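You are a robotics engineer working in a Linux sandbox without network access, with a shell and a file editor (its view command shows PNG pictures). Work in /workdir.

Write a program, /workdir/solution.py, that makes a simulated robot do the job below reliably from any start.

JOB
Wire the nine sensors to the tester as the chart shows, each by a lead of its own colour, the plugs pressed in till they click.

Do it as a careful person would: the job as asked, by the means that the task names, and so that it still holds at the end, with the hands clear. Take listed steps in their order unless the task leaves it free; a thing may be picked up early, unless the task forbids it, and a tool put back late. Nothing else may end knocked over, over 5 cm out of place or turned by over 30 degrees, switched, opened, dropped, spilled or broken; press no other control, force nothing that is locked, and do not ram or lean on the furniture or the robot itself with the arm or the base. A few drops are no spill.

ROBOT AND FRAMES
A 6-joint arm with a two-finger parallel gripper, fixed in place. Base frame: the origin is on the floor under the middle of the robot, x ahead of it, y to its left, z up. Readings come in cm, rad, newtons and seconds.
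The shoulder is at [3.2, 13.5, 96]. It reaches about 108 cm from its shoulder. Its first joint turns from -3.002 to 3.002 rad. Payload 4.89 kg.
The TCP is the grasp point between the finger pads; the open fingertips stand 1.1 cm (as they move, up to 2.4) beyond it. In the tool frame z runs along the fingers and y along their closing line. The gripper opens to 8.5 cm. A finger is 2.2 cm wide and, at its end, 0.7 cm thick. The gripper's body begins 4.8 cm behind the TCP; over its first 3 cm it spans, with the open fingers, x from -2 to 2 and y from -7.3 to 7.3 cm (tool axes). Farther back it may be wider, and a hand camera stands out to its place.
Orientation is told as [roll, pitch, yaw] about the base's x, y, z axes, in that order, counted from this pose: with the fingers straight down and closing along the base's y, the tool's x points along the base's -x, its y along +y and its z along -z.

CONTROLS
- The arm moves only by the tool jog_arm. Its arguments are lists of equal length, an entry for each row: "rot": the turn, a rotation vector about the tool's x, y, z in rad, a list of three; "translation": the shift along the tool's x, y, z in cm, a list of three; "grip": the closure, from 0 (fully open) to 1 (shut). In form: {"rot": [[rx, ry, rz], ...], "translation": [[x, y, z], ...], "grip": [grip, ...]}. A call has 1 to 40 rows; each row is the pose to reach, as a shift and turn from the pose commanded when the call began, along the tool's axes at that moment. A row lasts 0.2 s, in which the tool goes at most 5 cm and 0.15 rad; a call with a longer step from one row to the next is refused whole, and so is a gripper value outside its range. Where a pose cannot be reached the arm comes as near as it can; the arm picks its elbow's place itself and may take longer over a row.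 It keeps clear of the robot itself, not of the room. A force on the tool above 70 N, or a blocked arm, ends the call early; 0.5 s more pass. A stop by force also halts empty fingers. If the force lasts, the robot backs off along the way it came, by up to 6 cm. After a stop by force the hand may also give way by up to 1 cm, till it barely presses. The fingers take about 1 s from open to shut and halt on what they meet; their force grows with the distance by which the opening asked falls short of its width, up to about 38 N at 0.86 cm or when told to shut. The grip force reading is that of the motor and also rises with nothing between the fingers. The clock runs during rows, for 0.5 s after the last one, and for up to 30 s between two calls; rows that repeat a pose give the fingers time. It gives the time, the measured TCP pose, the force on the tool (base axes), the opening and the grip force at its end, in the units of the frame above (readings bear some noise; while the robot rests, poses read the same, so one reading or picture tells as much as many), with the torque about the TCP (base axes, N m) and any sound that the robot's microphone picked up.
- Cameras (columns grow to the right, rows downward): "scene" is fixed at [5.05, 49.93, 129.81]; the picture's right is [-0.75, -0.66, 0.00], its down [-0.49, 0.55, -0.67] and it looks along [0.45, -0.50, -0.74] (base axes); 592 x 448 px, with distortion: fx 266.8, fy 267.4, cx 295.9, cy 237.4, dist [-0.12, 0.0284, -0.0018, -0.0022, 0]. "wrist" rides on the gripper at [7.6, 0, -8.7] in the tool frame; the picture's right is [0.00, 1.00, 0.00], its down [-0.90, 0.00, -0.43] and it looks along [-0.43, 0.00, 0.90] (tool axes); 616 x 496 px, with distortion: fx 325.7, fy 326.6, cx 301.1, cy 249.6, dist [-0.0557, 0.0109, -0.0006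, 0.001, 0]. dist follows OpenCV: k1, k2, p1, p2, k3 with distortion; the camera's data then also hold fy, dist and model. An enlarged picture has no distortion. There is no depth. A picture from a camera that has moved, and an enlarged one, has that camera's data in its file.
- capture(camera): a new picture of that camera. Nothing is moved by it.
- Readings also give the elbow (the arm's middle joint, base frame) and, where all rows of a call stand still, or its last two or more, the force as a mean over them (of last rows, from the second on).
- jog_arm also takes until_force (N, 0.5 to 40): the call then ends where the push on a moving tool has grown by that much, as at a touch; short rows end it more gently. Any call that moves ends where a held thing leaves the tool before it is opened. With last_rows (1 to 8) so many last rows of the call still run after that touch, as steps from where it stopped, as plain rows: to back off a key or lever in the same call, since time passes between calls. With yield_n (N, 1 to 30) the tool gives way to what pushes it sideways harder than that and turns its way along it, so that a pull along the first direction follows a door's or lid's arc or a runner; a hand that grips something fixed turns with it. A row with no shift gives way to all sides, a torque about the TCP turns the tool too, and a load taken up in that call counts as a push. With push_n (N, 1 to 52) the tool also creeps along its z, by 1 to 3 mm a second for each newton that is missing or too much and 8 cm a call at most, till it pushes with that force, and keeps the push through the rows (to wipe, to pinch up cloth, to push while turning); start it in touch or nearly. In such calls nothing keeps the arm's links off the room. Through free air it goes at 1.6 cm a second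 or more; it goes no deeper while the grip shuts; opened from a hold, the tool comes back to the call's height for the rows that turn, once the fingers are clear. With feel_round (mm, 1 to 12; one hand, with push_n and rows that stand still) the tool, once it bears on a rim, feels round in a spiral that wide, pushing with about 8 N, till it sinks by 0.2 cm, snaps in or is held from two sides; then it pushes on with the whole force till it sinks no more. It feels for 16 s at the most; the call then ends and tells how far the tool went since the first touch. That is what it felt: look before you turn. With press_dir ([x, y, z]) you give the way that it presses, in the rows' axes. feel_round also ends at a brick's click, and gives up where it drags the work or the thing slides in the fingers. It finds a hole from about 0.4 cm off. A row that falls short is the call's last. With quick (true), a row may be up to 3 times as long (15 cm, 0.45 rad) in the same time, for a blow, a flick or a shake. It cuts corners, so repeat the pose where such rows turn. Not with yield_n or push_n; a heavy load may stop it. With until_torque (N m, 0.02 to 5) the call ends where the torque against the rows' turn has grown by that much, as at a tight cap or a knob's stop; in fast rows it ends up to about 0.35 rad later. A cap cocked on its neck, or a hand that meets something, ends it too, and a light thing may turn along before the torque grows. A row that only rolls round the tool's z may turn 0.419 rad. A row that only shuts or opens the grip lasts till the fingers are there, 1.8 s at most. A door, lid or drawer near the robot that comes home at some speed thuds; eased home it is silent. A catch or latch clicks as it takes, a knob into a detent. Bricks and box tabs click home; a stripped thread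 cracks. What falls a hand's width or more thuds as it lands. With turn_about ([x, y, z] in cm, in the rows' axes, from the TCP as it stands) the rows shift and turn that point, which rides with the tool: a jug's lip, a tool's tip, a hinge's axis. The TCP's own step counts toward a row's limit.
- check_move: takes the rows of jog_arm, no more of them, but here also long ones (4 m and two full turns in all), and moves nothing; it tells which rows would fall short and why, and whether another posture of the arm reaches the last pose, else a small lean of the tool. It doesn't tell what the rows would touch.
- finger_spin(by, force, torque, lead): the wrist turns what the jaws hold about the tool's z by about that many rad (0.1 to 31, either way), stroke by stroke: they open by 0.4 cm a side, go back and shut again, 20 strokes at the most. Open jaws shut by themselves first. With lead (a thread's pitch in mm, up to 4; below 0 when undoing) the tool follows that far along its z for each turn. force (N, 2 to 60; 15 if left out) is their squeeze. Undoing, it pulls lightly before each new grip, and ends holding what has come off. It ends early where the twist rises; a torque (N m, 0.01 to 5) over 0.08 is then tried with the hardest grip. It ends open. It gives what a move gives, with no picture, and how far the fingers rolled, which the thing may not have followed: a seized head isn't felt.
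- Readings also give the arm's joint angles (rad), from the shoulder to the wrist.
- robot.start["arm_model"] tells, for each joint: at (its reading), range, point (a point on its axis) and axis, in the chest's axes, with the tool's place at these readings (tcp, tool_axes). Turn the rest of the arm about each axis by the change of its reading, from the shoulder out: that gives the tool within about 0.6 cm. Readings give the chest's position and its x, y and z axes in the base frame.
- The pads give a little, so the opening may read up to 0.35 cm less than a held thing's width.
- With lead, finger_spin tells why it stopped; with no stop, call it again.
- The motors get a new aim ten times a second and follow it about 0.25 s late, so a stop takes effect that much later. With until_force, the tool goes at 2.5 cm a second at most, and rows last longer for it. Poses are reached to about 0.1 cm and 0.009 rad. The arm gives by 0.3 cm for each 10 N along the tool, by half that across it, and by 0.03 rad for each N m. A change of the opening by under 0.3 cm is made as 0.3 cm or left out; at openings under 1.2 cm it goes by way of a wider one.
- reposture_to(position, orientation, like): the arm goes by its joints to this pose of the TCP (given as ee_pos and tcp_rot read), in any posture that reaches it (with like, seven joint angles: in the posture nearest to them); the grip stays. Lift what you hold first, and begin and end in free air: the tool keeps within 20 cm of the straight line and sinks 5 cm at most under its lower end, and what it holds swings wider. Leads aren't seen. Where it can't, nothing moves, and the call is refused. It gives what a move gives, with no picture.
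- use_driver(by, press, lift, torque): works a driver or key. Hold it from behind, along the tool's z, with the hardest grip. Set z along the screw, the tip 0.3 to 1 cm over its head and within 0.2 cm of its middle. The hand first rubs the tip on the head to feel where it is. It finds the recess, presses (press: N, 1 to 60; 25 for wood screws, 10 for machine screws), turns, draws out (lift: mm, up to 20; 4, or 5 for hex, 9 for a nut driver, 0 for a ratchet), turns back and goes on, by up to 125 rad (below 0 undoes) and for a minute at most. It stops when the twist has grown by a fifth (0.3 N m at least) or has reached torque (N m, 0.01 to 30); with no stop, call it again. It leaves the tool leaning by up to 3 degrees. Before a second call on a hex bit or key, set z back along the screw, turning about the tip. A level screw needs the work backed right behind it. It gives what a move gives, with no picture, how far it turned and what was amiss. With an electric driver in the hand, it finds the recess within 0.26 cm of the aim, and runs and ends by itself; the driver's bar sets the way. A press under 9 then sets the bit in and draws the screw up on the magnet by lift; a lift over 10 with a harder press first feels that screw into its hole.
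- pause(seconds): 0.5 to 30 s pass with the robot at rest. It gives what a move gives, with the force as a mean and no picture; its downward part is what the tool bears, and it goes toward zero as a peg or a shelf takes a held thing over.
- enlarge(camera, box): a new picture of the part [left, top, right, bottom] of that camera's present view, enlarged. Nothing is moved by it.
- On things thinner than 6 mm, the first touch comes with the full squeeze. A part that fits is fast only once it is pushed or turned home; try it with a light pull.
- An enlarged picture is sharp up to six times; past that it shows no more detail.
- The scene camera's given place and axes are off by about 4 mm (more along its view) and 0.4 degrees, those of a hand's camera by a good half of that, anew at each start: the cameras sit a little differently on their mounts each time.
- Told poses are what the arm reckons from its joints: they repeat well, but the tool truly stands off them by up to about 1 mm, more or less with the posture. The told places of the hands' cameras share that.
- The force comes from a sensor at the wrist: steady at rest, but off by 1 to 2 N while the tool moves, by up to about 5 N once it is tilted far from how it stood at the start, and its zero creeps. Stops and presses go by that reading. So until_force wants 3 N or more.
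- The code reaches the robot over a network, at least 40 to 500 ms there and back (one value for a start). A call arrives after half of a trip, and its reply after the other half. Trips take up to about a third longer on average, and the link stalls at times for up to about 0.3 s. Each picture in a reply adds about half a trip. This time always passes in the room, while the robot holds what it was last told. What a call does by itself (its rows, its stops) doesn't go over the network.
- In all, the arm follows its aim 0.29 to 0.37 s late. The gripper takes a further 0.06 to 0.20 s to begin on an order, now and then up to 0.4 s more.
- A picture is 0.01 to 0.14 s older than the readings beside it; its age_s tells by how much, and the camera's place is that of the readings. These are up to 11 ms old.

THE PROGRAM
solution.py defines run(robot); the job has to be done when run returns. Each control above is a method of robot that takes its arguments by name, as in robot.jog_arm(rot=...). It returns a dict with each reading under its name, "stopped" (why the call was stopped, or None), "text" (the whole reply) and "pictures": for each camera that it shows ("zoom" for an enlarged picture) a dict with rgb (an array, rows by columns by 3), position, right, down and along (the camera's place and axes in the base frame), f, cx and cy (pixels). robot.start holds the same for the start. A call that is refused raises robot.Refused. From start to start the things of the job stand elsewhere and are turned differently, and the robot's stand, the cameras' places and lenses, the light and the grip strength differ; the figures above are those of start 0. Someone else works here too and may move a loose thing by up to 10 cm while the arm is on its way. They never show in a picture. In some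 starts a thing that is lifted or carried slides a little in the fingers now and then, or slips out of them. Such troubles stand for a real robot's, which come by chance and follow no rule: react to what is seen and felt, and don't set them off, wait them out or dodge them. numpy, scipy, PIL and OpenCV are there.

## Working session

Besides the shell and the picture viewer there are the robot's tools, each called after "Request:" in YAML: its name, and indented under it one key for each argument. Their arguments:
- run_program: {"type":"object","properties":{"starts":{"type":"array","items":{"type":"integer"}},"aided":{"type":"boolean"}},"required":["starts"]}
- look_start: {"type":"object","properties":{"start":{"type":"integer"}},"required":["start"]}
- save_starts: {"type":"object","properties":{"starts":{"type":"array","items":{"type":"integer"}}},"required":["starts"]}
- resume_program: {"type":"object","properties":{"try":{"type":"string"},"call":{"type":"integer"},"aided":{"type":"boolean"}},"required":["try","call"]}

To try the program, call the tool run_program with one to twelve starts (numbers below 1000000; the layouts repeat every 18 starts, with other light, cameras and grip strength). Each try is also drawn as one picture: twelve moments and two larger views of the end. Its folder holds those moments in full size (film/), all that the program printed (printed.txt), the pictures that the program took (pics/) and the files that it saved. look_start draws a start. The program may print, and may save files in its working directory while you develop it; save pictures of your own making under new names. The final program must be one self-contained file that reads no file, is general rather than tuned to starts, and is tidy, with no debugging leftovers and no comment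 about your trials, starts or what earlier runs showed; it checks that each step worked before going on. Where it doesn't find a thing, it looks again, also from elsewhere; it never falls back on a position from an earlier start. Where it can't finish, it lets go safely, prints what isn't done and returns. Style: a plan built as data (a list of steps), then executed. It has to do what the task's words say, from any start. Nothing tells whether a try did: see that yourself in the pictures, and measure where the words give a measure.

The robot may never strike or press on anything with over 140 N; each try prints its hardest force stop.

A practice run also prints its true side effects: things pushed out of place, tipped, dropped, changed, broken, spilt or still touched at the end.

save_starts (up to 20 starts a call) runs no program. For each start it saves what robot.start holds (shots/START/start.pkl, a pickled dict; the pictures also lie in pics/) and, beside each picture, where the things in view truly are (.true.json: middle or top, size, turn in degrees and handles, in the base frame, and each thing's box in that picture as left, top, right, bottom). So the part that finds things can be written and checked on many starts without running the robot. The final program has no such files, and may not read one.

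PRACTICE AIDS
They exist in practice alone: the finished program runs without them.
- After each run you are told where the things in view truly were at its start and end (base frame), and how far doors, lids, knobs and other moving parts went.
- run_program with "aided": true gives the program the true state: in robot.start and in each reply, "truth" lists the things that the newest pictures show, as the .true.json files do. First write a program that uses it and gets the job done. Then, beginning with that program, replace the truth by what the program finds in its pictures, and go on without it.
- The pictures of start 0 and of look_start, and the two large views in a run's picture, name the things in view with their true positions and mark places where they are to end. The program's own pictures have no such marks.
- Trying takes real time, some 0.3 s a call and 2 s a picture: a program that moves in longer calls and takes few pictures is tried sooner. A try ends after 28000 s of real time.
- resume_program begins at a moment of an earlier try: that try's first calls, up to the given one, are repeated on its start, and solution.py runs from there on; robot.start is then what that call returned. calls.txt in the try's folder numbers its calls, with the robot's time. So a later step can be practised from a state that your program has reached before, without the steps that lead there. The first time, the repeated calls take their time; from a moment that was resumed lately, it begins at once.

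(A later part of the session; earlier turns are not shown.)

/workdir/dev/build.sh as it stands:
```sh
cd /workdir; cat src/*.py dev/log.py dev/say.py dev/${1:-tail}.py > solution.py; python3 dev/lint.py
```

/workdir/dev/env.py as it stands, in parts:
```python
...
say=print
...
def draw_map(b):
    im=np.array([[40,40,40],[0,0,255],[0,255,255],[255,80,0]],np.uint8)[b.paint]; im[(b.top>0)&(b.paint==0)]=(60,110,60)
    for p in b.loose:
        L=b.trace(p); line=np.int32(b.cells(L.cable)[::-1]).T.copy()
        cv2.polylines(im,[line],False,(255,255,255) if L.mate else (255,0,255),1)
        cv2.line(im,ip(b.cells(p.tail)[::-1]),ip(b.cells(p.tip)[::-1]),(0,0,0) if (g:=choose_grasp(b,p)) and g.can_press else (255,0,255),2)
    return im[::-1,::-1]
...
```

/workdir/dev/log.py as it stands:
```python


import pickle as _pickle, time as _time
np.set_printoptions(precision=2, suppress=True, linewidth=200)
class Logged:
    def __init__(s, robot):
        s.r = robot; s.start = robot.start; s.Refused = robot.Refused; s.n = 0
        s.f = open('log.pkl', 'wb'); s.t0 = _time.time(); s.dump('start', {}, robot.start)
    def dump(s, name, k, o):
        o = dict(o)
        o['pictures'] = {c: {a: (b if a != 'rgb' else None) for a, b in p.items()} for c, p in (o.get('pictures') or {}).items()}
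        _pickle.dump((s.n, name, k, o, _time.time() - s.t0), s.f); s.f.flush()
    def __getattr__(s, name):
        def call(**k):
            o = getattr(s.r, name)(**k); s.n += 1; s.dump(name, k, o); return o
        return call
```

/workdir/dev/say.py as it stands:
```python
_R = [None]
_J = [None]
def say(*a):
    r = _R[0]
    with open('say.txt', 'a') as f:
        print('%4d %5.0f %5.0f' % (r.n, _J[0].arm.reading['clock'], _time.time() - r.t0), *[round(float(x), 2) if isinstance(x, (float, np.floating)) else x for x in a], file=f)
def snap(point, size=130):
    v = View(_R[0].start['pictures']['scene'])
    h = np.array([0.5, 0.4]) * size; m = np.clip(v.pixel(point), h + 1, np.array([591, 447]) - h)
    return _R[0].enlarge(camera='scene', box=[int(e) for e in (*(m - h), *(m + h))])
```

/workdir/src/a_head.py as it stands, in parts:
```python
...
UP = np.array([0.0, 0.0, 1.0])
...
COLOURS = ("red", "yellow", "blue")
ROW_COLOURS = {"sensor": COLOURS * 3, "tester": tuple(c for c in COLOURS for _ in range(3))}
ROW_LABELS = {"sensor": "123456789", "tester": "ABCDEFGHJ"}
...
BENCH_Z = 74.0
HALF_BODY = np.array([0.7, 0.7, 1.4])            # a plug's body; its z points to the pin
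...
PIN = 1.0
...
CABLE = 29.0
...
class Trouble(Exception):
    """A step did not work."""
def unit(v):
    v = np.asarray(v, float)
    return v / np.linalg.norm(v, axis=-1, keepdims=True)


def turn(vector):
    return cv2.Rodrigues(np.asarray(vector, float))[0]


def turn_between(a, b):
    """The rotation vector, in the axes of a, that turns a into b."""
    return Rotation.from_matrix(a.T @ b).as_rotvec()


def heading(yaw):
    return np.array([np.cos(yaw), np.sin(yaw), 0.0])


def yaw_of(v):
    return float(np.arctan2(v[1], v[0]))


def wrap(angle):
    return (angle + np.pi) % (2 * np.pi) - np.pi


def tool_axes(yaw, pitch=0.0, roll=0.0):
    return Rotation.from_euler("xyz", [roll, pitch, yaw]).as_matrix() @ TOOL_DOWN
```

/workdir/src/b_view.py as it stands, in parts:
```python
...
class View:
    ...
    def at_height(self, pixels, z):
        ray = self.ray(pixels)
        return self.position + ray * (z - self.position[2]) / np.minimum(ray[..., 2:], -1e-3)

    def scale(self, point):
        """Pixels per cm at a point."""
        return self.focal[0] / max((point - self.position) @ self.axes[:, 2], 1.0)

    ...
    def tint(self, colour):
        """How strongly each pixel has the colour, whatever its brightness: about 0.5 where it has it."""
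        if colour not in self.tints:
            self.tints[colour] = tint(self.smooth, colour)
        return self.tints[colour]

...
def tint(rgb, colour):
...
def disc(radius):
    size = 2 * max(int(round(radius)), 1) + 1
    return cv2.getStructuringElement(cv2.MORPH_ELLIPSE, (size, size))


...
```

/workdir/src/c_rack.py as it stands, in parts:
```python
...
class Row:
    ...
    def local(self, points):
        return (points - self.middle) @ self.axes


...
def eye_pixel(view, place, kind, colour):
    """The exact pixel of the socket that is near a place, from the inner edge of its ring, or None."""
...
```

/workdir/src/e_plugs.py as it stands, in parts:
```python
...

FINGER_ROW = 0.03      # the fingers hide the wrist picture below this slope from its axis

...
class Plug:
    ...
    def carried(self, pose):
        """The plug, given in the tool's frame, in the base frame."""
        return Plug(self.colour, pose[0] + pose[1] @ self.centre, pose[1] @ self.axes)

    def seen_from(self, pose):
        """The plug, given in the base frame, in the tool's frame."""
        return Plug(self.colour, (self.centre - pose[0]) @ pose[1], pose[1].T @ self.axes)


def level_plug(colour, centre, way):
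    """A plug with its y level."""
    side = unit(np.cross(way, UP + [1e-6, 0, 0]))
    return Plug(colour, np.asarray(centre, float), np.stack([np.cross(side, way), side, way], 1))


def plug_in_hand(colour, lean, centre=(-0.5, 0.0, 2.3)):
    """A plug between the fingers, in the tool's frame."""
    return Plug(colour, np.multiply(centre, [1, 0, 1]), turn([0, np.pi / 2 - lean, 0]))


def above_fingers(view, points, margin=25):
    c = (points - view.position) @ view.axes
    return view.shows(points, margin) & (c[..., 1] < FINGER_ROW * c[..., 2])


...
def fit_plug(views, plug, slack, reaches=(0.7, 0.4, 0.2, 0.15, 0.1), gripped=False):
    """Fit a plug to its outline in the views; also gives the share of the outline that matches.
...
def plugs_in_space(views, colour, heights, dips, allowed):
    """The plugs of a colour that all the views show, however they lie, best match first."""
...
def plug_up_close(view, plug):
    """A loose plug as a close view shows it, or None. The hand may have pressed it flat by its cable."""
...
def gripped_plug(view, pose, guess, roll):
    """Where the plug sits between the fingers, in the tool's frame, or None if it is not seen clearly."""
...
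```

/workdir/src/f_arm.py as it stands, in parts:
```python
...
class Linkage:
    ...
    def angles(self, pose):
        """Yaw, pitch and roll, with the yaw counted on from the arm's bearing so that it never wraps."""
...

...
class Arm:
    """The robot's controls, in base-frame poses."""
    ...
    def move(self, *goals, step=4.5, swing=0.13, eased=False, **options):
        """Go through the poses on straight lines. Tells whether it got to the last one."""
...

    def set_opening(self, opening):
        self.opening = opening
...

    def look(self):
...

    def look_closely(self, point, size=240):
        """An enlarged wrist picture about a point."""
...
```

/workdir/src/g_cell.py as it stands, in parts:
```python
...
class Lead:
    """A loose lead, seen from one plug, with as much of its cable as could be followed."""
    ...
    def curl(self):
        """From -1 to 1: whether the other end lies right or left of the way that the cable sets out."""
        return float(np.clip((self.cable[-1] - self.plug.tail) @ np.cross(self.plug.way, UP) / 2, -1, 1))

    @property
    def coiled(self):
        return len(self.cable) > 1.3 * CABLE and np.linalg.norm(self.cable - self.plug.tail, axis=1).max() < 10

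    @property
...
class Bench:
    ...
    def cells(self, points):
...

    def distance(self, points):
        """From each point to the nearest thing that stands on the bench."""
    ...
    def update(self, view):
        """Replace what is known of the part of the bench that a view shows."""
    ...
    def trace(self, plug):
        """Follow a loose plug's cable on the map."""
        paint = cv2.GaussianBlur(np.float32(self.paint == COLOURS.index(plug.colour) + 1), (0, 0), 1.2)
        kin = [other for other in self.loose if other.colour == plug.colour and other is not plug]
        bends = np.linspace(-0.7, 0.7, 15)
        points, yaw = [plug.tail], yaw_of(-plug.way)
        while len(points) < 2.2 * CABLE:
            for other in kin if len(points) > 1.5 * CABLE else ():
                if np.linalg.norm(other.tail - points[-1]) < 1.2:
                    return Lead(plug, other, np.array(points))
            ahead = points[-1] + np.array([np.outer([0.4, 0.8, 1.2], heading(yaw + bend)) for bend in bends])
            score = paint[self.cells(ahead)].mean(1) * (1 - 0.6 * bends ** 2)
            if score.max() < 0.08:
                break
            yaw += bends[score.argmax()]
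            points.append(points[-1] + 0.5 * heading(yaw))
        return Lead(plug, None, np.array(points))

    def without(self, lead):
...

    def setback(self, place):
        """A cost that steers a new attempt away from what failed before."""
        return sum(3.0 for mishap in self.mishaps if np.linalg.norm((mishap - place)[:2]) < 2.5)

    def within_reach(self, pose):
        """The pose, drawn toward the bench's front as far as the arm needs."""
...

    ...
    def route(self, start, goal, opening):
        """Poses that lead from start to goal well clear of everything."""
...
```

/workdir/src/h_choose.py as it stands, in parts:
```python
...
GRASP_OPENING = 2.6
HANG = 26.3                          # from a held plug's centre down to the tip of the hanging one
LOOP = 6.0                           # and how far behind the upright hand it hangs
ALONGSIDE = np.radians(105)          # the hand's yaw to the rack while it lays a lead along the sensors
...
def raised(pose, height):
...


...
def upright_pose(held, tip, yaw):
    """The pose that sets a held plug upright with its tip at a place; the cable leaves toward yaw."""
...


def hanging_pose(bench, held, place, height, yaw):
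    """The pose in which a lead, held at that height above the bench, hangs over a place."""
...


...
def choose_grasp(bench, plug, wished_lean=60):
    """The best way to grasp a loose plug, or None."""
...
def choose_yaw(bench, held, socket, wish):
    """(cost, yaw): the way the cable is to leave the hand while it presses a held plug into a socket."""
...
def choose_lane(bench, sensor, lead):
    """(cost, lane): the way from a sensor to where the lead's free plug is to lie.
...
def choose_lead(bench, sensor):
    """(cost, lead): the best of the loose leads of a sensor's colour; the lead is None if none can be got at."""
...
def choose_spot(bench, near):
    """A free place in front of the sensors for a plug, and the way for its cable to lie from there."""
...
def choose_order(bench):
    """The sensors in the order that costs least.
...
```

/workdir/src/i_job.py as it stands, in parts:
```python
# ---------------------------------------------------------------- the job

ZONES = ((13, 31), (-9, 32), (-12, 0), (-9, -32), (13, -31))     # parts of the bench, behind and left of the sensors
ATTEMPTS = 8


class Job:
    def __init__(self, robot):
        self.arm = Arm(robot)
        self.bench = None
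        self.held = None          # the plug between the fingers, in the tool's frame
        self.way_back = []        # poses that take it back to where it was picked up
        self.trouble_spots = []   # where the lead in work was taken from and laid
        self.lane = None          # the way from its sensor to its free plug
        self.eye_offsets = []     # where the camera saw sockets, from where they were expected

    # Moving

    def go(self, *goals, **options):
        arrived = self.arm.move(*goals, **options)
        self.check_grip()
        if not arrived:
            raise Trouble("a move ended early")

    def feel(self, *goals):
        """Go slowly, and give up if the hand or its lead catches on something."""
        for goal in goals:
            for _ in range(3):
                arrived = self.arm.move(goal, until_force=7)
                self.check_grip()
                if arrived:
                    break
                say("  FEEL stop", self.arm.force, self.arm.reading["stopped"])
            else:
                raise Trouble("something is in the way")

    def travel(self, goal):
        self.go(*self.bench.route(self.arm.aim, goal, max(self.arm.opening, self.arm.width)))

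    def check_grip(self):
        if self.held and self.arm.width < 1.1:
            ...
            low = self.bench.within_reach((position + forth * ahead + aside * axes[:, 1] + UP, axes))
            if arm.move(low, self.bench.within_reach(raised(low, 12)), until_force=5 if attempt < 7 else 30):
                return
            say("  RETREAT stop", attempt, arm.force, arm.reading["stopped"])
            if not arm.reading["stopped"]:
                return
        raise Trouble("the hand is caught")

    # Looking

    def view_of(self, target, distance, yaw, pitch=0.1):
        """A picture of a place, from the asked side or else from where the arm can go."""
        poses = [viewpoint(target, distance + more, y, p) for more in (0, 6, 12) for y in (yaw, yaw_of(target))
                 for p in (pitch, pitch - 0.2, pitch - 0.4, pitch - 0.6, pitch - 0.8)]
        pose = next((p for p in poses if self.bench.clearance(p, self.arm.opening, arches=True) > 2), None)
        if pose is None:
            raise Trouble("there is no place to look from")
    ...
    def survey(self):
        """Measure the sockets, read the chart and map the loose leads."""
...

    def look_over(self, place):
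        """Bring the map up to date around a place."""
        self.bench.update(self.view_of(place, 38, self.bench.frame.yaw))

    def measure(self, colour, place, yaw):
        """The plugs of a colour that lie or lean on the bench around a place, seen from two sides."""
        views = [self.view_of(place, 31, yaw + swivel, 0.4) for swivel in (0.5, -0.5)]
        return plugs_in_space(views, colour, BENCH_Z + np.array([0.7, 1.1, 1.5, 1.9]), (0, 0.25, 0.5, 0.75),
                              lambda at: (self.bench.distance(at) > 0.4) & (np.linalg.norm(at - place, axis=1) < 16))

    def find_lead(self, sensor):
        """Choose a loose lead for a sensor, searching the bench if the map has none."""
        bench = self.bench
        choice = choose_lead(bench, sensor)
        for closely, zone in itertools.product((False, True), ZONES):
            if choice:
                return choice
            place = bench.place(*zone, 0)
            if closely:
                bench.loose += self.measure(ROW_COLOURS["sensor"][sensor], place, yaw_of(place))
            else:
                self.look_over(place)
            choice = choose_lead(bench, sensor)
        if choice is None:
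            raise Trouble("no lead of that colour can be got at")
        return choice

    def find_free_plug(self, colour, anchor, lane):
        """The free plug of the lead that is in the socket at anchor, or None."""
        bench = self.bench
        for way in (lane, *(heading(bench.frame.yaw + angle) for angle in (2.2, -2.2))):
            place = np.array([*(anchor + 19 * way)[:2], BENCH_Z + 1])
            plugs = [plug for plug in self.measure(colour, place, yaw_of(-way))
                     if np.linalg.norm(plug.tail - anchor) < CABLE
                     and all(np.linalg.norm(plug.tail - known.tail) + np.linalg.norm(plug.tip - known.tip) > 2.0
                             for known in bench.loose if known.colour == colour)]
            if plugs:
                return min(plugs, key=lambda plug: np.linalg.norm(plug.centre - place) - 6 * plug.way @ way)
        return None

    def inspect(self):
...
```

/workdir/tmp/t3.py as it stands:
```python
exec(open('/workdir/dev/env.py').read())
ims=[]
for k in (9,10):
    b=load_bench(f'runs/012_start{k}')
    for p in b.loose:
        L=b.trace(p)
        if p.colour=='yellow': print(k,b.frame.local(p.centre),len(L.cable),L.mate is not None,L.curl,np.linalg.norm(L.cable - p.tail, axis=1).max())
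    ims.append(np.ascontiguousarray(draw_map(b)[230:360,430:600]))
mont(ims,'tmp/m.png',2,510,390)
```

View /workdir/tmp/m.png

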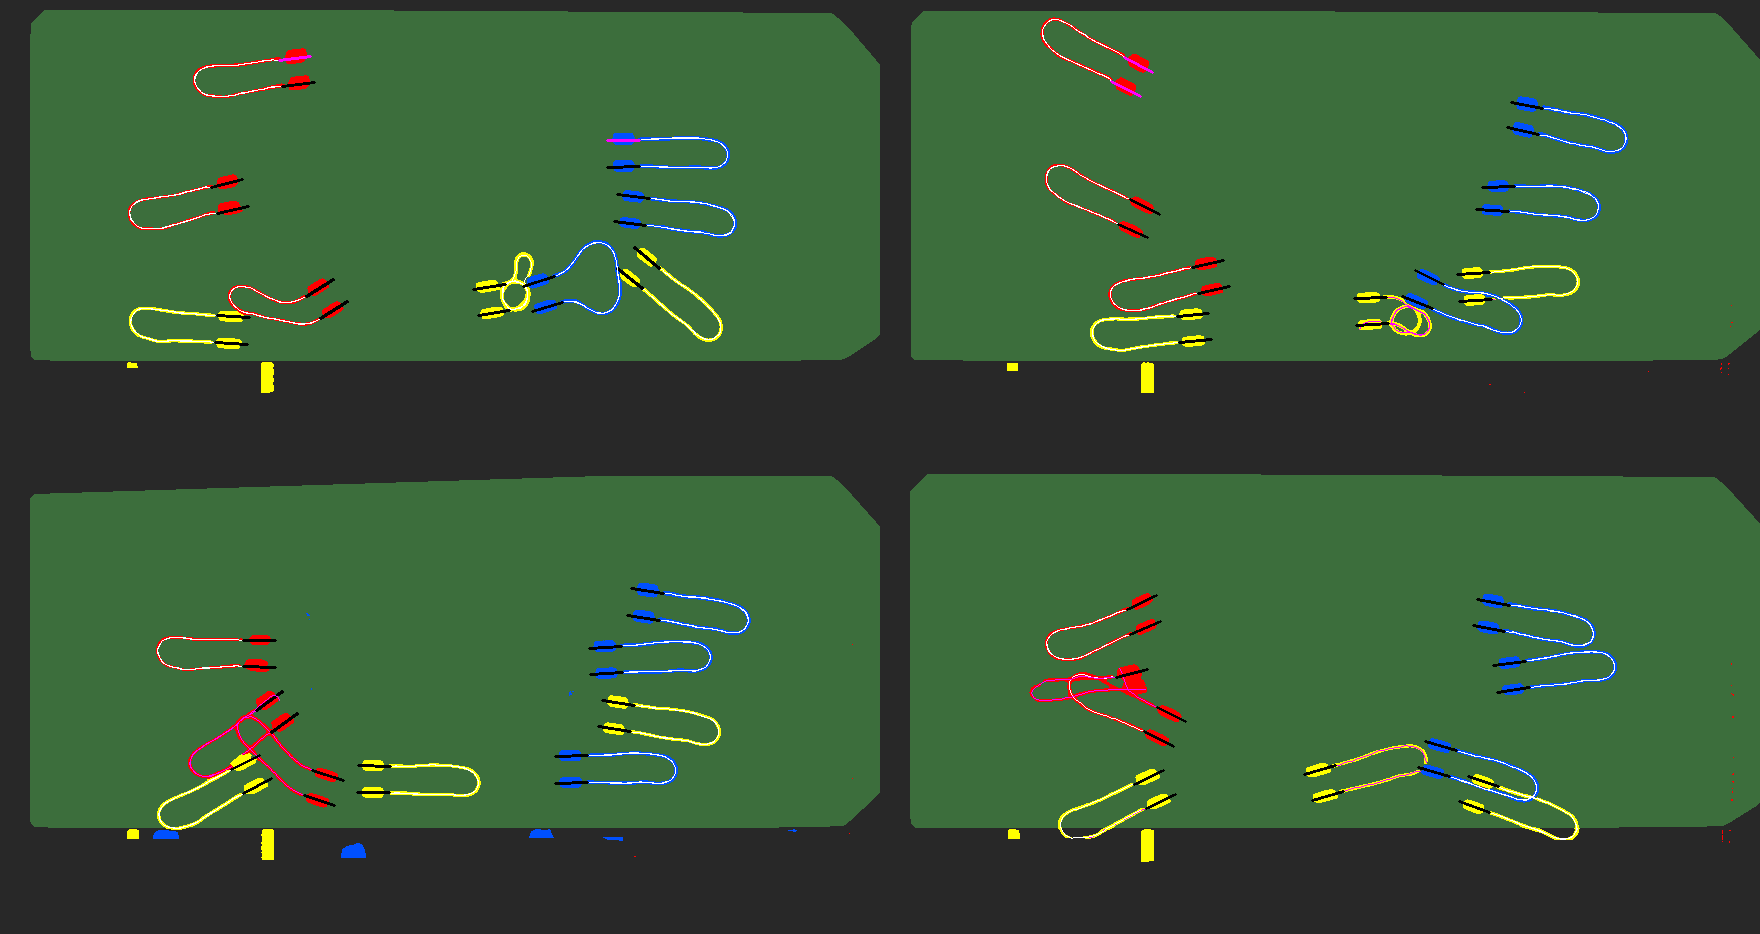

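```bash
cd /workdir && sed -i 's/and g.can_press else/and g.lean>0.7 else/' dev/env.py && python3 - <<'E'
def sub(f,a,b,n=1):
    s=open(f).read(); assert s.count(a)>=1,(f,a); open(f,'w').write(s.replace(a,b,n))
sub('src/g_cell.py','''        return float(np.clip((self.cable[-1] - self.plug.tail) @ np.cross(self.plug.way, UP) / 2, -1, 1))
''','''        end = self.mate.tail if self.mate else self.cable[-1]
        return float(np.clip((end - self.plug.tail) @ np.cross(self.plug.way, UP) / 2, -1, 1))
''')
sub('src/g_cell.py','''        return len(self.cable) > 1.3 * CABLE and np.linalg.norm(self.cable - self.plug.tail, axis=1).max() < 10
''','''        return np.linalg.norm(self.cable - self.plug.tail, axis=1).max() < min(10.0, 0.3 * len(self.cable) - 2)
''')
sub('src/g_cell.py','''        return Lead(plug, None, np.array(points))
''','''        beside = [other for other in kin if np.linalg.norm(other.tail - plug.tail) < 5 and other.way @ plug.way > 0.95]
        return Lead(plug, next(iter(beside), None), np.array(points))
''')
s=open('src/i_job.py').read()
a=s.index('    # Looking'); b=s.index('    def look_over')
looking=s[a:b]
new='''# ---------------------------------------------------------------- the job

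ZONES = ((13, 31), (-9, 32), (-12, 0), (-9, -32), (13, -31))     # parts of the bench, behind and left of the sensors
RACK_ZONES = ((4, 11), (4, -11))
ATTEMPTS = 7


@dataclass
class Wire:
    """A line of the chart, with the lead that was taken for it and the lane that its free plug was laid on."""
    sensor: int
    socket: int
    lead: Lead | None = None
    lane: np.ndarray | None = None

    @property
    def colour(self):
        return ROW_COLOURS["sensor"][self.sensor]

    @property
    def ends(self):
        return [("sensor", self.sensor), ("tester", self.socket)]

    def __str__(self):
        return f"{ROW_LABELS['sensor'][self.sensor]}-{ROW_LABELS['tester'][self.socket]}"


class Job:
    def __init__(self, robot):
        self.arm = Arm(robot)
        self.bench = None
        self.held = None          # the plug between the fingers, in the tool's frame
        self.disturbed = []       # where leads were taken up or laid down since the map was last brought up to date
        self.eye_offsets = []     # where the camera saw sockets, from where they were expected

    # Moving

    def go(self, *goals, **options):
        arrived = self.arm.move(*goals, **options)
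        self.check_grip()
        if not arrived:
            say("  STOP", self.arm.force, self.arm.reading["stopped"] and self.arm.reading["stopped"][:60], self.arm.pose[0], np.degrees(self.arm.reading["tcp_rot"]).round())
            raise Trouble("something is in the way")

    def feel(self, *goals):
        """Go slowly, and give up if the hand or its lead catches on something."""
        self.go(*goals, until_force=7)

    def travel(self, goal):
        way = self.bench.route(self.arm.aim, goal, max(self.arm.opening, self.arm.width))
        (self.feel if self.held else self.go)(*way)

    def check_grip(self):
        if self.held and self.arm.width < 1.1:
            self.held = None
            self.disturbed.append(self.arm.pose[0])
            raise Trouble("the plug slipped out of the fingers")

    def withdraw(self):
        """Open the fingers and take the hand up, working it free if a cable hooks it."""
        arm = self.arm
        self.held = None
        arm.set_opening(GRASP_OPENING)
        position, axes = arm.aim
        if position[2] > BENCH_Z + 27:
            return
        position = position - 4 * axes[:, 2]
        arm.move((position, axes), until_force=6)
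        ahead = np.cross(UP, axes[:, 1])
        for attempt, (forth, aside) in enumerate(((0, 0), (0, 0), (3, 0), (0, 3), (0, -3), (-3, 0), (6, 0), (0, 0))):
            low = self.bench.within_reach((position + forth * ahead + aside * axes[:, 1] + UP, axes))
            arm.move(low, self.bench.within_reach(raised(low, 12)), until_force=5 if attempt < 7 else 30)
            if not arm.reading["stopped"]:
                return
            say("  RETREAT stop", attempt, arm.force)
        raise Trouble("the hand is caught")

    def let_go(self):
        """Lower what the hand holds till it rests on something, and take the hand away."""
        if self.held:
            self.disturbed.append(self.arm.aim[0])
            self.arm.move(raised(self.arm.aim, BENCH_Z + 2 - self.arm.aim[0][2]), until_force=6)
        self.withdraw()

'''+looking+'''    def look_over(self, place):
        """Bring the map up to date around a place."""
        back, left, _ = self.bench.frame.local(place)
        target = self.bench.place(np.clip(back, -12, 13 if abs(left) > 20 else -8), left, 0)
        self.bench.update(self.view_of(target, 38, self.bench.frame.yaw))

    def measure(self, colour, place, yaw, pitch=0.4, top=2.0):
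        """The loose plugs of a colour around a place and up to a height above the bench, seen from two sides."""
        target = np.array([*place[:2], BENCH_Z + top / 2])
        views = [self.view_of(target, 31, yaw + swivel, pitch) for swivel in (0.5, -0.5)]
        return plugs_in_space(views, colour, BENCH_Z + np.arange(0.7, top, 0.4), np.arange(0, min(top / 2, 1.6), 0.25),
                              lambda at: (self.bench.distance(at) > 0.4) & (np.linalg.norm(at - target, axis=1) < 16))

    def find_lead(self, wire):
        """Choose a loose lead for a wire, searching the bench and the rack if the map has none."""
        bench = self.bench
        while self.disturbed:
            self.look_over(self.disturbed.pop())
        searches = [(zone, False) for zone in ZONES] + [(zone, True) for zone in ZONES + RACK_ZONES]
        while (lead := choose_lead(bench, wire.sensor)[1]) is None:
            if not searches:
                raise Trouble("no lead of that colour can be got at")
            zone, closely = searches.pop(0)
            place = bench.place(*zone, 0)
            if closely:
                bench.loose += self.measure(wire.colour, place, yaw_of(place), -0.4, 11)
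            else:
                self.look_over(place)
        return lead

    def find_free_plug(self, wire):
        """The other plug of the lead that is in a wire's sensor."""
        bench = self.bench
        anchor, socket = map(bench.socket, wire.ends)
        lanes = [wire.lane] + [heading(bench.frame.yaw + angle) for angle in (2.2, -2.2)]
        searches = [(anchor + 19 * lane, yaw_of(-lane)) for lane in lanes]
        searches.insert(0 if wire.lead.coiled else 1, (anchor, bench.frame.yaw, -0.6, 11))
        for place, *viewing in searches + [((anchor + socket) / 2, bench.frame.yaw, -0.2, 11)]:
            plugs = self.measure(wire.colour, place, *viewing)
            for plug in sorted(plugs, key=lambda plug: np.linalg.norm(plug.centre - place) + 20 * bench.mapped(plug)):
                if np.linalg.norm(plug.tail - anchor) < CABLE:
                    middle = bench.place(-3, bench.frame.local(anchor + (plug.centre - anchor) / 2)[1], 0)
                    if joined(self.view_of(middle, 42, bench.frame.yaw), plug, seated_plug(wire.colour, anchor)):
                        return plug
                    say("  UNJOINED", bench.frame.local(plug.centre))
        raise Trouble("the lead's free plug was not found")

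    def inspect(self):
        """Measure how the plug sits in the fingers. Gives the picture, and whether it showed the plug clearly."""
        arm = self.arm
        view = arm.look_closely(arm.pose[0] + arm.pose[1] @ [-0.4, 0, 2.6])
        seen = gripped_plug(view, arm.pose, self.held, np.pi / 4 * (arm.width > 1.6))
        self.held = seen or self.held
        return view, seen is not None

    # Handling

    def close_on(self, plug):
        """Shut the fingers on a plug. Tells whether they met it."""
        self.arm.set_opening(0.0)
        self.held = plug.seen_from(self.arm.pose) if 1.15 < self.arm.width < 2.1 else None
        return self.held is not None

    def pick(self, plug, wished_lean):
        """Grasp a loose plug, after a last look from close by, and lift it a little."""
        arm, bench = self.arm, self.bench
        arm.opening = GRASP_OPENING
        for _ in range(3):
            grasp = choose_grasp(bench, plug, wished_lean)
            if grasp is None:
                raise Trouble("the hand cannot get at the plug")
            near = grasp.pose(plug, 2)
            if np.linalg.norm(arm.aim[0] - near[0]) > 4 or np.linalg.norm(turn_between(arm.aim[1], near[1])) > 0.6:
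                self.travel(bench.within_reach(raised(near, 6)))
            self.feel(near)
            seen = plug_up_close(arm.look_closely(plug.centre), plug)
            if seen is None:
                raise Trouble("the plug is not where it was")
            say("pick", np.degrees(grasp.lean), grasp.cost, np.linalg.norm(seen.tip - plug.tip), bench.frame.local(seen.centre), seen.way)
            settled, plug = np.linalg.norm([seen.tip - plug.tip, seen.tail - plug.tail]) < 0.8, seen
            if settled:
                break
        pose = grasp.pose(plug)
        arm.move(grasp.pose(plug, 1.6), pose, until_force=6)
        if np.linalg.norm(arm.pose[0] - pose[0]) > 0.6 or not self.close_on(plug):
            say("  MISS", arm.pose[0] - pose[0], arm.width)
            raise Trouble("the fingers did not get hold of the plug")
        self.feel(grasp.pose(plug, 2))

    def take(self, wire, plug, wished_lean):
        """Get a grip on a loose plug with which it can be pressed in, setting it down in between if need be."""
        for attempt in range(3):
            if attempt:
                plug = self.set_down(wire)
            self.pick(plug, wished_lean)
            _, clear = self.inspect()
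            if self.held.fit_to_press and (clear or attempt == 2):
                return
        raise Trouble("the plug sits badly in the fingers")

    def hoist(self, place):
        """Lift the held lead off the place where it lies till it hangs free in front of the sensors."""
        arm, bench = self.arm, self.bench
        yaw = arm.linkage.angles(arm.aim)[0]
        back, left, _ = bench.frame.local(place)
        front = bench.place(-11, left, 0)
        # A lead that lies among the sockets has to come straight up, or its plug wedges between them.
        routes = [(bench.place(4, np.clip(left + aside, -20, 20), 0), HANG + 20) for aside in (0, 10, -10)]
        if back < -3 or abs(left) > 23:
            routes.insert(0, (place if back > -11 and abs(left) > 23 else front, HANG + 5))
        for over, height in routes:
            try:
                self.feel(bench.within_reach(raised(arm.aim, 5)),
                          *(hanging_pose(bench, self.held, at, height, yaw) for at in (over, front)))
                return
            except Trouble:
                if self.held is None:
                    raise
                self.feel(raised(arm.aim, -8))
        raise Trouble("the lead is caught")

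    def trail(self, touchdown, toward, height, yaw):
        """Set the hanging plug down and draw the lead out from there, coming down to a height."""
        def hanging(place, level):
            return hanging_pose(self.bench, self.held, place, level, yaw)

        self.go(hanging(touchdown, HANG + 5), eased=True)
        self.arm.look()
        self.go(hanging(touchdown, HANG + 1), hanging(touchdown + (toward - touchdown) / 4, HANG - 4),
                hanging(toward, height), step=2, eased=True)

    def under_cable(self):
        """Roughly where the held lead lies or hangs."""
        arm = self.arm
        return self.held.carried(arm.pose).centre + (LOOP + 1) * heading(arm.linkage.angles(arm.aim)[0])

    def set_down(self, wire):
        """Lay the held plug where it is easy to grasp, and give it as it lies there."""
        arm, bench = self.arm, self.bench
        if wire.ends[0] in bench.seated:
            way = -unit(wire.lane - 0.15 * bench.frame.axes[:, 0])
            place = bench.socket(wire.ends[0]) - 21 * way
        else:
            self.hoist(self.under_cable())
            place, way = choose_spot(bench, self.under_cable())
            self.disturbed.append(place)
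            self.trail(place + 22 * way, place + (LOOP + 2) * way, 14, yaw_of(way))
        plug = level_plug(wire.colour, [*place[:2], BENCH_Z + HALF_BODY[0]], -way)
        axes = tool_axes(yaw_of(way), np.clip(self.held.lean, -0.6, 0.85))
        pose = plug.centre - axes @ self.held.centre, axes
        self.travel(raised(pose, 3))
        arm.move(raised(pose, 0.3), until_force=7)
        self.withdraw()
        return plug

    def push_home(self, mouth):
        """Push the held plug down into the socket under it. Tells whether it clicked."""
        arm = self.arm
        arm.clicked = False
        flush = arm.aim[0] + mouth - self.held.carried(arm.pose).tip, arm.aim[1]
        # The first push only feels for the hole; a harder one follows where the pin has gone in that deep.
        for beyond, force, entered in ((0.3, 10, -np.inf), (1.2, 35, 0.0), (2.0, 35, 0.4), (2.5, 35, 0.5)):
            depth = (mouth - self.held.carried(arm.pose).tip)[2]
            if entered < depth < PIN + 0.3 and not arm.clicked:
                arm.move(raised(flush, min(-depth, 0.3)), raised(flush, -PIN - beyond), step=0.25, until_force=force)
                say("  push", beyond, self.held.carried(arm.pose).tip - mouth, arm.force, arm.clicked)
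        self.go(raised(flush, -PIN if arm.clicked else 1.2), step=1)
        return arm.clicked

    def press(self, end, yaw):
        """Bring the held plug down on a socket, press it in till it clicks, and let go."""
        arm, bench = self.arm, self.bench
        socket, frame = bench.socket(end), turn(yaw * UP)
        self.inspect()
        self.feel(*(upright_pose(self.held, socket + height * UP, yaw) for height in (6, 1.2)))
        for miss in ((0, 0), (0, 0), (0.2, 0), (-0.2, 0), (0, 0.2), (0, -0.2)):
            view, _ = self.inspect()
            if not self.held.fit_to_press:
                raise Trouble("the plug has slid in the fingers")
            pixel = eye_pixel(view, socket, end[0], self.held.colour)
            if pixel is not None:
                self.eye_offsets.append((view.at_height(pixel, socket[2]) - socket) @ frame)
            mouth = socket + frame @ (np.median(self.eye_offsets[-3:] or [np.zeros(3)], 0) + [*miss, 0])
            arm.move(upright_pose(self.held, mouth + 0.5 * UP, yaw), until_force=10)
            if self.push_home(mouth):
                bench.seated[end] = yaw
                self.withdraw()
                return
            snap(socket)
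        raise Trouble("the plug did not click")

    def unplug(self, end):
        """Pull the plug out of a socket. Tells whether there was one."""
        arm, bench = self.arm, self.bench
        socket, held = bench.socket(end), plug_in_hand(ROW_COLOURS[end[0]][end[1]], 1.05)
        others = copy.copy(bench)
        others.seated = {other: yaw for other, yaw in bench.seated.items() if other != end}
        pose = upright_pose(held, socket - PIN * UP, choose_yaw(others, held, socket, bench.seated[end])[1])
        behind = pose[0] - 4 * pose[1][:, 2], pose[1]
        arm.opening = GRASP_OPENING
        self.travel(bench.within_reach(raised(behind, 12)))
        self.feel(behind, pose)
        if self.close_on(held.carried(pose)):
            arm.move(raised(pose, 3), step=0.3)
            self.check_grip()
        del bench.seated[end]
        return self.held is not None

    # Steps

    def plug_sensor(self, wire, place):
        """Lift the held lead off a place, lay its free plug on a lane and press the held one into the sensor."""
        bench = self.bench
        socket = bench.socket(wire.ends[0])
        _, wire.lane = choose_lane(bench, wire.sensor, wire.lead)
        alongside = bench.frame.yaw + np.copysign(ALONGSIDE, wire.lane @ bench.frame.axes[:, 1])
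        self.hoist(place)
        self.disturbed.append(socket + 20 * wire.lane)
        self.trail(socket + 28 * wire.lane, socket + 12 * wire.lane, 15, alongside)
        self.press(wire.ends[0], yaw := choose_yaw(bench, self.held, socket, alongside)[1])
        say("  yaw", np.degrees(yaw - bench.frame.yaw), "lane", np.degrees(wrap(yaw_of(wire.lane) - bench.frame.yaw)))

    def plug_tester(self, wire):
        """Bring the free plug of the sensor's lead over the sensors and press it into the tester."""
        arm, bench = self.arm, self.bench
        anchor, socket = map(bench.socket, wire.ends)
        plug = self.find_free_plug(wire)
        lane, side = wire.lane, np.sign(wire.lane @ bench.frame.axes[:, 1])
        say("  MATE along", (plug.centre - anchor) @ lane, "front", (plug.centre - anchor) @ np.cross(UP, lane) * side, "turn", side * np.degrees(wrap(yaw_of(plug.way) - yaw_of(lane))), "dip", np.degrees(np.arcsin(-plug.way[2])), "roll", np.degrees(np.arcsin(plug.axes[2, 1])))
        self.take(wire, plug, 50)
        _, yaw = choose_yaw(bench, self.held, socket, yaw_of(anchor - socket))
        say("  yaw", np.degrees(yaw - bench.frame.yaw), "cost", _)
        halfway = np.array([*(anchor + arm.aim[0])[:2] / 2, socket[2] + 13])
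        self.feel(raised(arm.aim, 2), upright_pose(self.held, halfway, (arm.linkage.angles(arm.aim)[0] + yaw) / 2),
                  bench.within_reach(upright_pose(self.held, socket + 13 * UP, yaw)))
        self.press(wire.ends[1], yaw)

    def connect(self, wire):
        """Wire one sensor to its socket, from whatever state its lead is in."""
        bench, misses = self.bench, 0
        sensor, socket = wire.ends
        for _ in range(ATTEMPTS):
            try:
                seated = [end for end in wire.ends if end in bench.seated]
                if (seated == [socket] or (seated == [sensor] and misses >= 2)) and self.unplug(seated[0]):
                    misses = 0
                    say("UNPLUGGED")
                    self.plug_sensor(wire, self.under_cable())
                if sensor not in bench.seated:
                    misses = 0
                    wire.lead = self.find_lead(wire)
                    say("WIRE", wire, "curl", wire.lead.curl, wire.lead.coiled)
                    self.disturbed.append(wire.lead.plug.centre)
                    bench.take(wire.lead)
                    self.take(wire, wire.lead.plug, 60)
                    self.plug_sensor(wire, self.under_cable())
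                if socket not in bench.seated:
                    misses += 1
                    self.plug_tester(wire)
                return
            except Trouble as trouble:
                say("TROUBLE", trouble)
                snap(self.arm.pose[0])
                bench.mishaps += self.disturbed[-1:]
                try:
                    if self.held:
                        self.set_down(wire)
                except Trouble as further:
                    say("TROUBLE", further)
                self.let_go()
        raise Trouble("it did not work in several attempts")

    def check(self):
        """Look whether every plug still stands in its socket; seat those anew that are not seen to."""
        bench = self.bench
        doubtful = list(bench.seated)
        for swivel, pitch, left in itertools.product((0, 0.5, -0.5), (-0.7, -0.4), (9, -9)):
            if doubtful or swivel == 0:
                view = self.view_of(bench.place(5, left, 9), 30, bench.frame.yaw + swivel, pitch)
                doubtful = [end for end in doubtful
                            if not stands(view, seated_plug(ROW_COLOURS[end[0]][end[1]], bench.socket(end)))]
                say("DOUBT", len(doubtful))
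        for end in doubtful:
            say("RESEAT", end)
            if self.unplug(end):
                self.press(end, self.arm.linkage.angles(self.arm.aim)[0])
            self.let_go()

    def park(self):
        self.let_go()
        self.travel((self.bench.place(-18, 0, 32), tool_axes(self.bench.frame.yaw)))
'''
open('src/i_job.py','w').write(new)
sub('src/e_plugs.py','''def above_fingers(''','''def seated_plug(colour, mouth):
    return level_plug(colour, mouth + HALF_BODY[2] * UP, -UP)


def above_fingers(''')
s=open('src/e_plugs.py').read()
s+='''def joined(view, plug, other):
    """Whether a cable runs from one plug to the other, as far as the view can tell."""
    cable = np.uint8(view.tint(plug.colour) > CABLE_TINT[plug.colour])
    cable[int(view.centre[1] + 3 * FINGER_ROW * view.focal[1]):] = 1
    patches = cv2.connectedComponents(cv2.dilate(cable, disc(0.5 * view.scale(plug.centre))))[1]
    ends = ndimage.map_coordinates(patches, view.pixel([plug.tail, other.tail]).T[::-1], order=0)
    return ends[0] == ends[1] != 0


def stands(view, plug):
    """Whether a view shows an upright plug just there, and no higher."""
    _, match = fit = fit_plug([view], plug, (0.05, 0.05, 1.0, 0.01, 0.01, 1.0))
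    return match > 0.5 and abs(fit[0].centre[2] - plug.centre[2]) < 0.2


'''
s=s.replace('FINGER_ROW = 0.03 ','CABLE_TINT = {"red": -0.02, "yellow": 0.25, "blue": 0.1}     # a thin cable blurs into the green\nFINGER_ROW = 0.03 ')
open('src/e_plugs.py','w').write(s)
E
python3 tmp/t3.py | tail -6
```

```text
10 [-11.05 -23.36  -5.88] 2 True 1.0 0.5000000000000034
10 [-10.69  -7.63  -5.88] 42 True -1.0 8.002760444682885
10 [-14.71  -7.89  -5.88] 64 True 1.0 6.268590521183612
10 [ -7.06 -23.04  -5.88] 56 True -1.0 13.397372396297012
10 [-13.21  18.98  -5.88] 56 True 1.0 12.98017804917105
10 [-17.19  18.65  -5.88] 56 True -1.0 13.109885732176151
```

```bash
cd /workdir && python3 - <<'E'
def sub(f,a,b,n=1):
    s=open(f).read(); assert s.count(a)>=1,(f,a); open(f,'w').write(s.replace(a,b,n))
sub('src/g_cell.py','''    def setback(self, place):''','''    def mapped(self, plug):
        """Whether the map already has something of a plug's colour where it lies."""
        return self.paint[self.cells(plug.centre)] == COLOURS.index(plug.colour) + 1

    def setback(self, place):''')
sub('dev/say.py',"_J[0].arm.reading['clock']","r.clock")
sub('dev/log.py',"        o = dict(o)\n","        o = dict(o); s.clock = o.get('clock', s.__dict__.get('clock', 0))\n")
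E
cat > src/j_run.py <<'E'


def run(robot):
    job = Job(robot)
    try:
        job.survey()
    except Trouble as trouble:
        print(f"Nothing is wired: {trouble}.")
        return

    wires = [Wire(sensor, job.bench.chart.wiring[sensor]) for sensor in choose_order(job.bench)]
    wiring = [(f"Wiring {wire}", job.connect, wire) for wire in wires]
    # The second round of wiring only makes good what failed or what the check found loose.
    plan = [*wiring, ("Checking the plugs", job.check), *wiring, ("Parking", job.park)]
    for name, action, *arguments in plan:
        try:
            action(*arguments)
        except Trouble as trouble:
            print(f"{name}: {trouble}.")

    undone = [str(wire) for wire in wires if not all(end in job.bench.seated for end in wire.ends)]
    print(f"Not wired: {', '.join(undone)}." if undone else "All nine sensors are wired.")
E
cat > dev/tail.py <<'E'
_run = run
_print = print
def print(*a):
    say('PRINT', *a)
def run(robot):
    import traceback
    robot = _R[0] = Logged(robot)
    try:
        _run(robot)
    except Exception:
        say(traceback.format_exc()[-600:])
        robot.capture(camera='wrist')
E
python3 - <<'E'
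s=open('/workdir/dev/log.py').read()
s=s.replace("            o = getattr(s.r, name)","            if _time.time() - s.t0 > 3300 and name == 'jog_arm': raise RuntimeError('dev time limit')\n            o = getattr(s.r, name)")
open('/workdir/dev/log.py','w').write(s)
E
cat > dev/brief.py <<'E'
import sys,re
for d in sys.argv[1:]:
    out='== '+d
    for l in open(d+'/say.txt'):
        w=l.split()
        if len(w)<4 or not w[0].isdigit():
            if 'Error' in l or 'line' in l: out+='\n!! '+l.strip()
            continue
        t=w[3]; last=w[:3]
        if t=='WIRE': out+=f"\n[{w[0]}] {w[4]} c{float(w[6]):.0f}{'C'*(w[7]=='True')}:"
        elif t=='flat': flat=float(w[4])
        elif t=='close': close=float(w[4])
        elif t=='pick': out+=f" P{float(w[4]):.0f}"+(f"/c{float(w[5]):.0f}" if float(w[5])>1.5 else '')+(f"/m{flat:.1f},{close:.1f}" if flat<0.75 else '')
        elif t=='MATE':
            v=[float(w[i]) for i in (5,7,9,11,13)]; out+=' M<%d>(%.0f %.0f t%.0f'%(int(w[0]),*v[:3])+(' d%.0f r%.0f'%tuple(v[3:]) if max(map(abs,v[3:]))>12 else '')+')'
        elif t=='held':
            v=re.findall(r'-?\d+\.\d*',l.split('held')[1]); h=(f'{float(v[3]):.0f}' if len(v)>3 else '-')
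            m=re.search(r' h(-?\d+)( y\S+)?$',out)
            if not(m and h!='-' and abs(int(m.group(1))-int(h))<3): out+=' h'+h
        elif t=='yaw': out+=' y%.0f'%float(w[4])+('/%.0f'%float(w[6]) if w[5]=='lane' or float(w[6])>1 else '')
        elif t=='push':
            z=float(re.findall(r'\[([-\d\.e ]+)\]',l)[0].split()[2])
            if '] True' in l: out+='*' if w[4]!='0.3' else ' *'
            else: out+=(' ' if w[4]=='0.3' else '>')+('%.1f'%z).replace('0.','.')
        elif t=='RETREAT': out+=' R'
        elif t=='TROUBLE': out+=f" !<{w[0]}>{'_'.join(w[-4:])}"
        elif t=='fits' and w[4]=='[]': out+=' m-'
        elif t=='DOUBT': out+=' D'+w[4]
        elif t.isupper(): out+=f' <{w[0]}>'+' '.join(w[3:])
    print(out+f'  end {last}')
E
sh dev/build.sh
```

```text
(no output)
```

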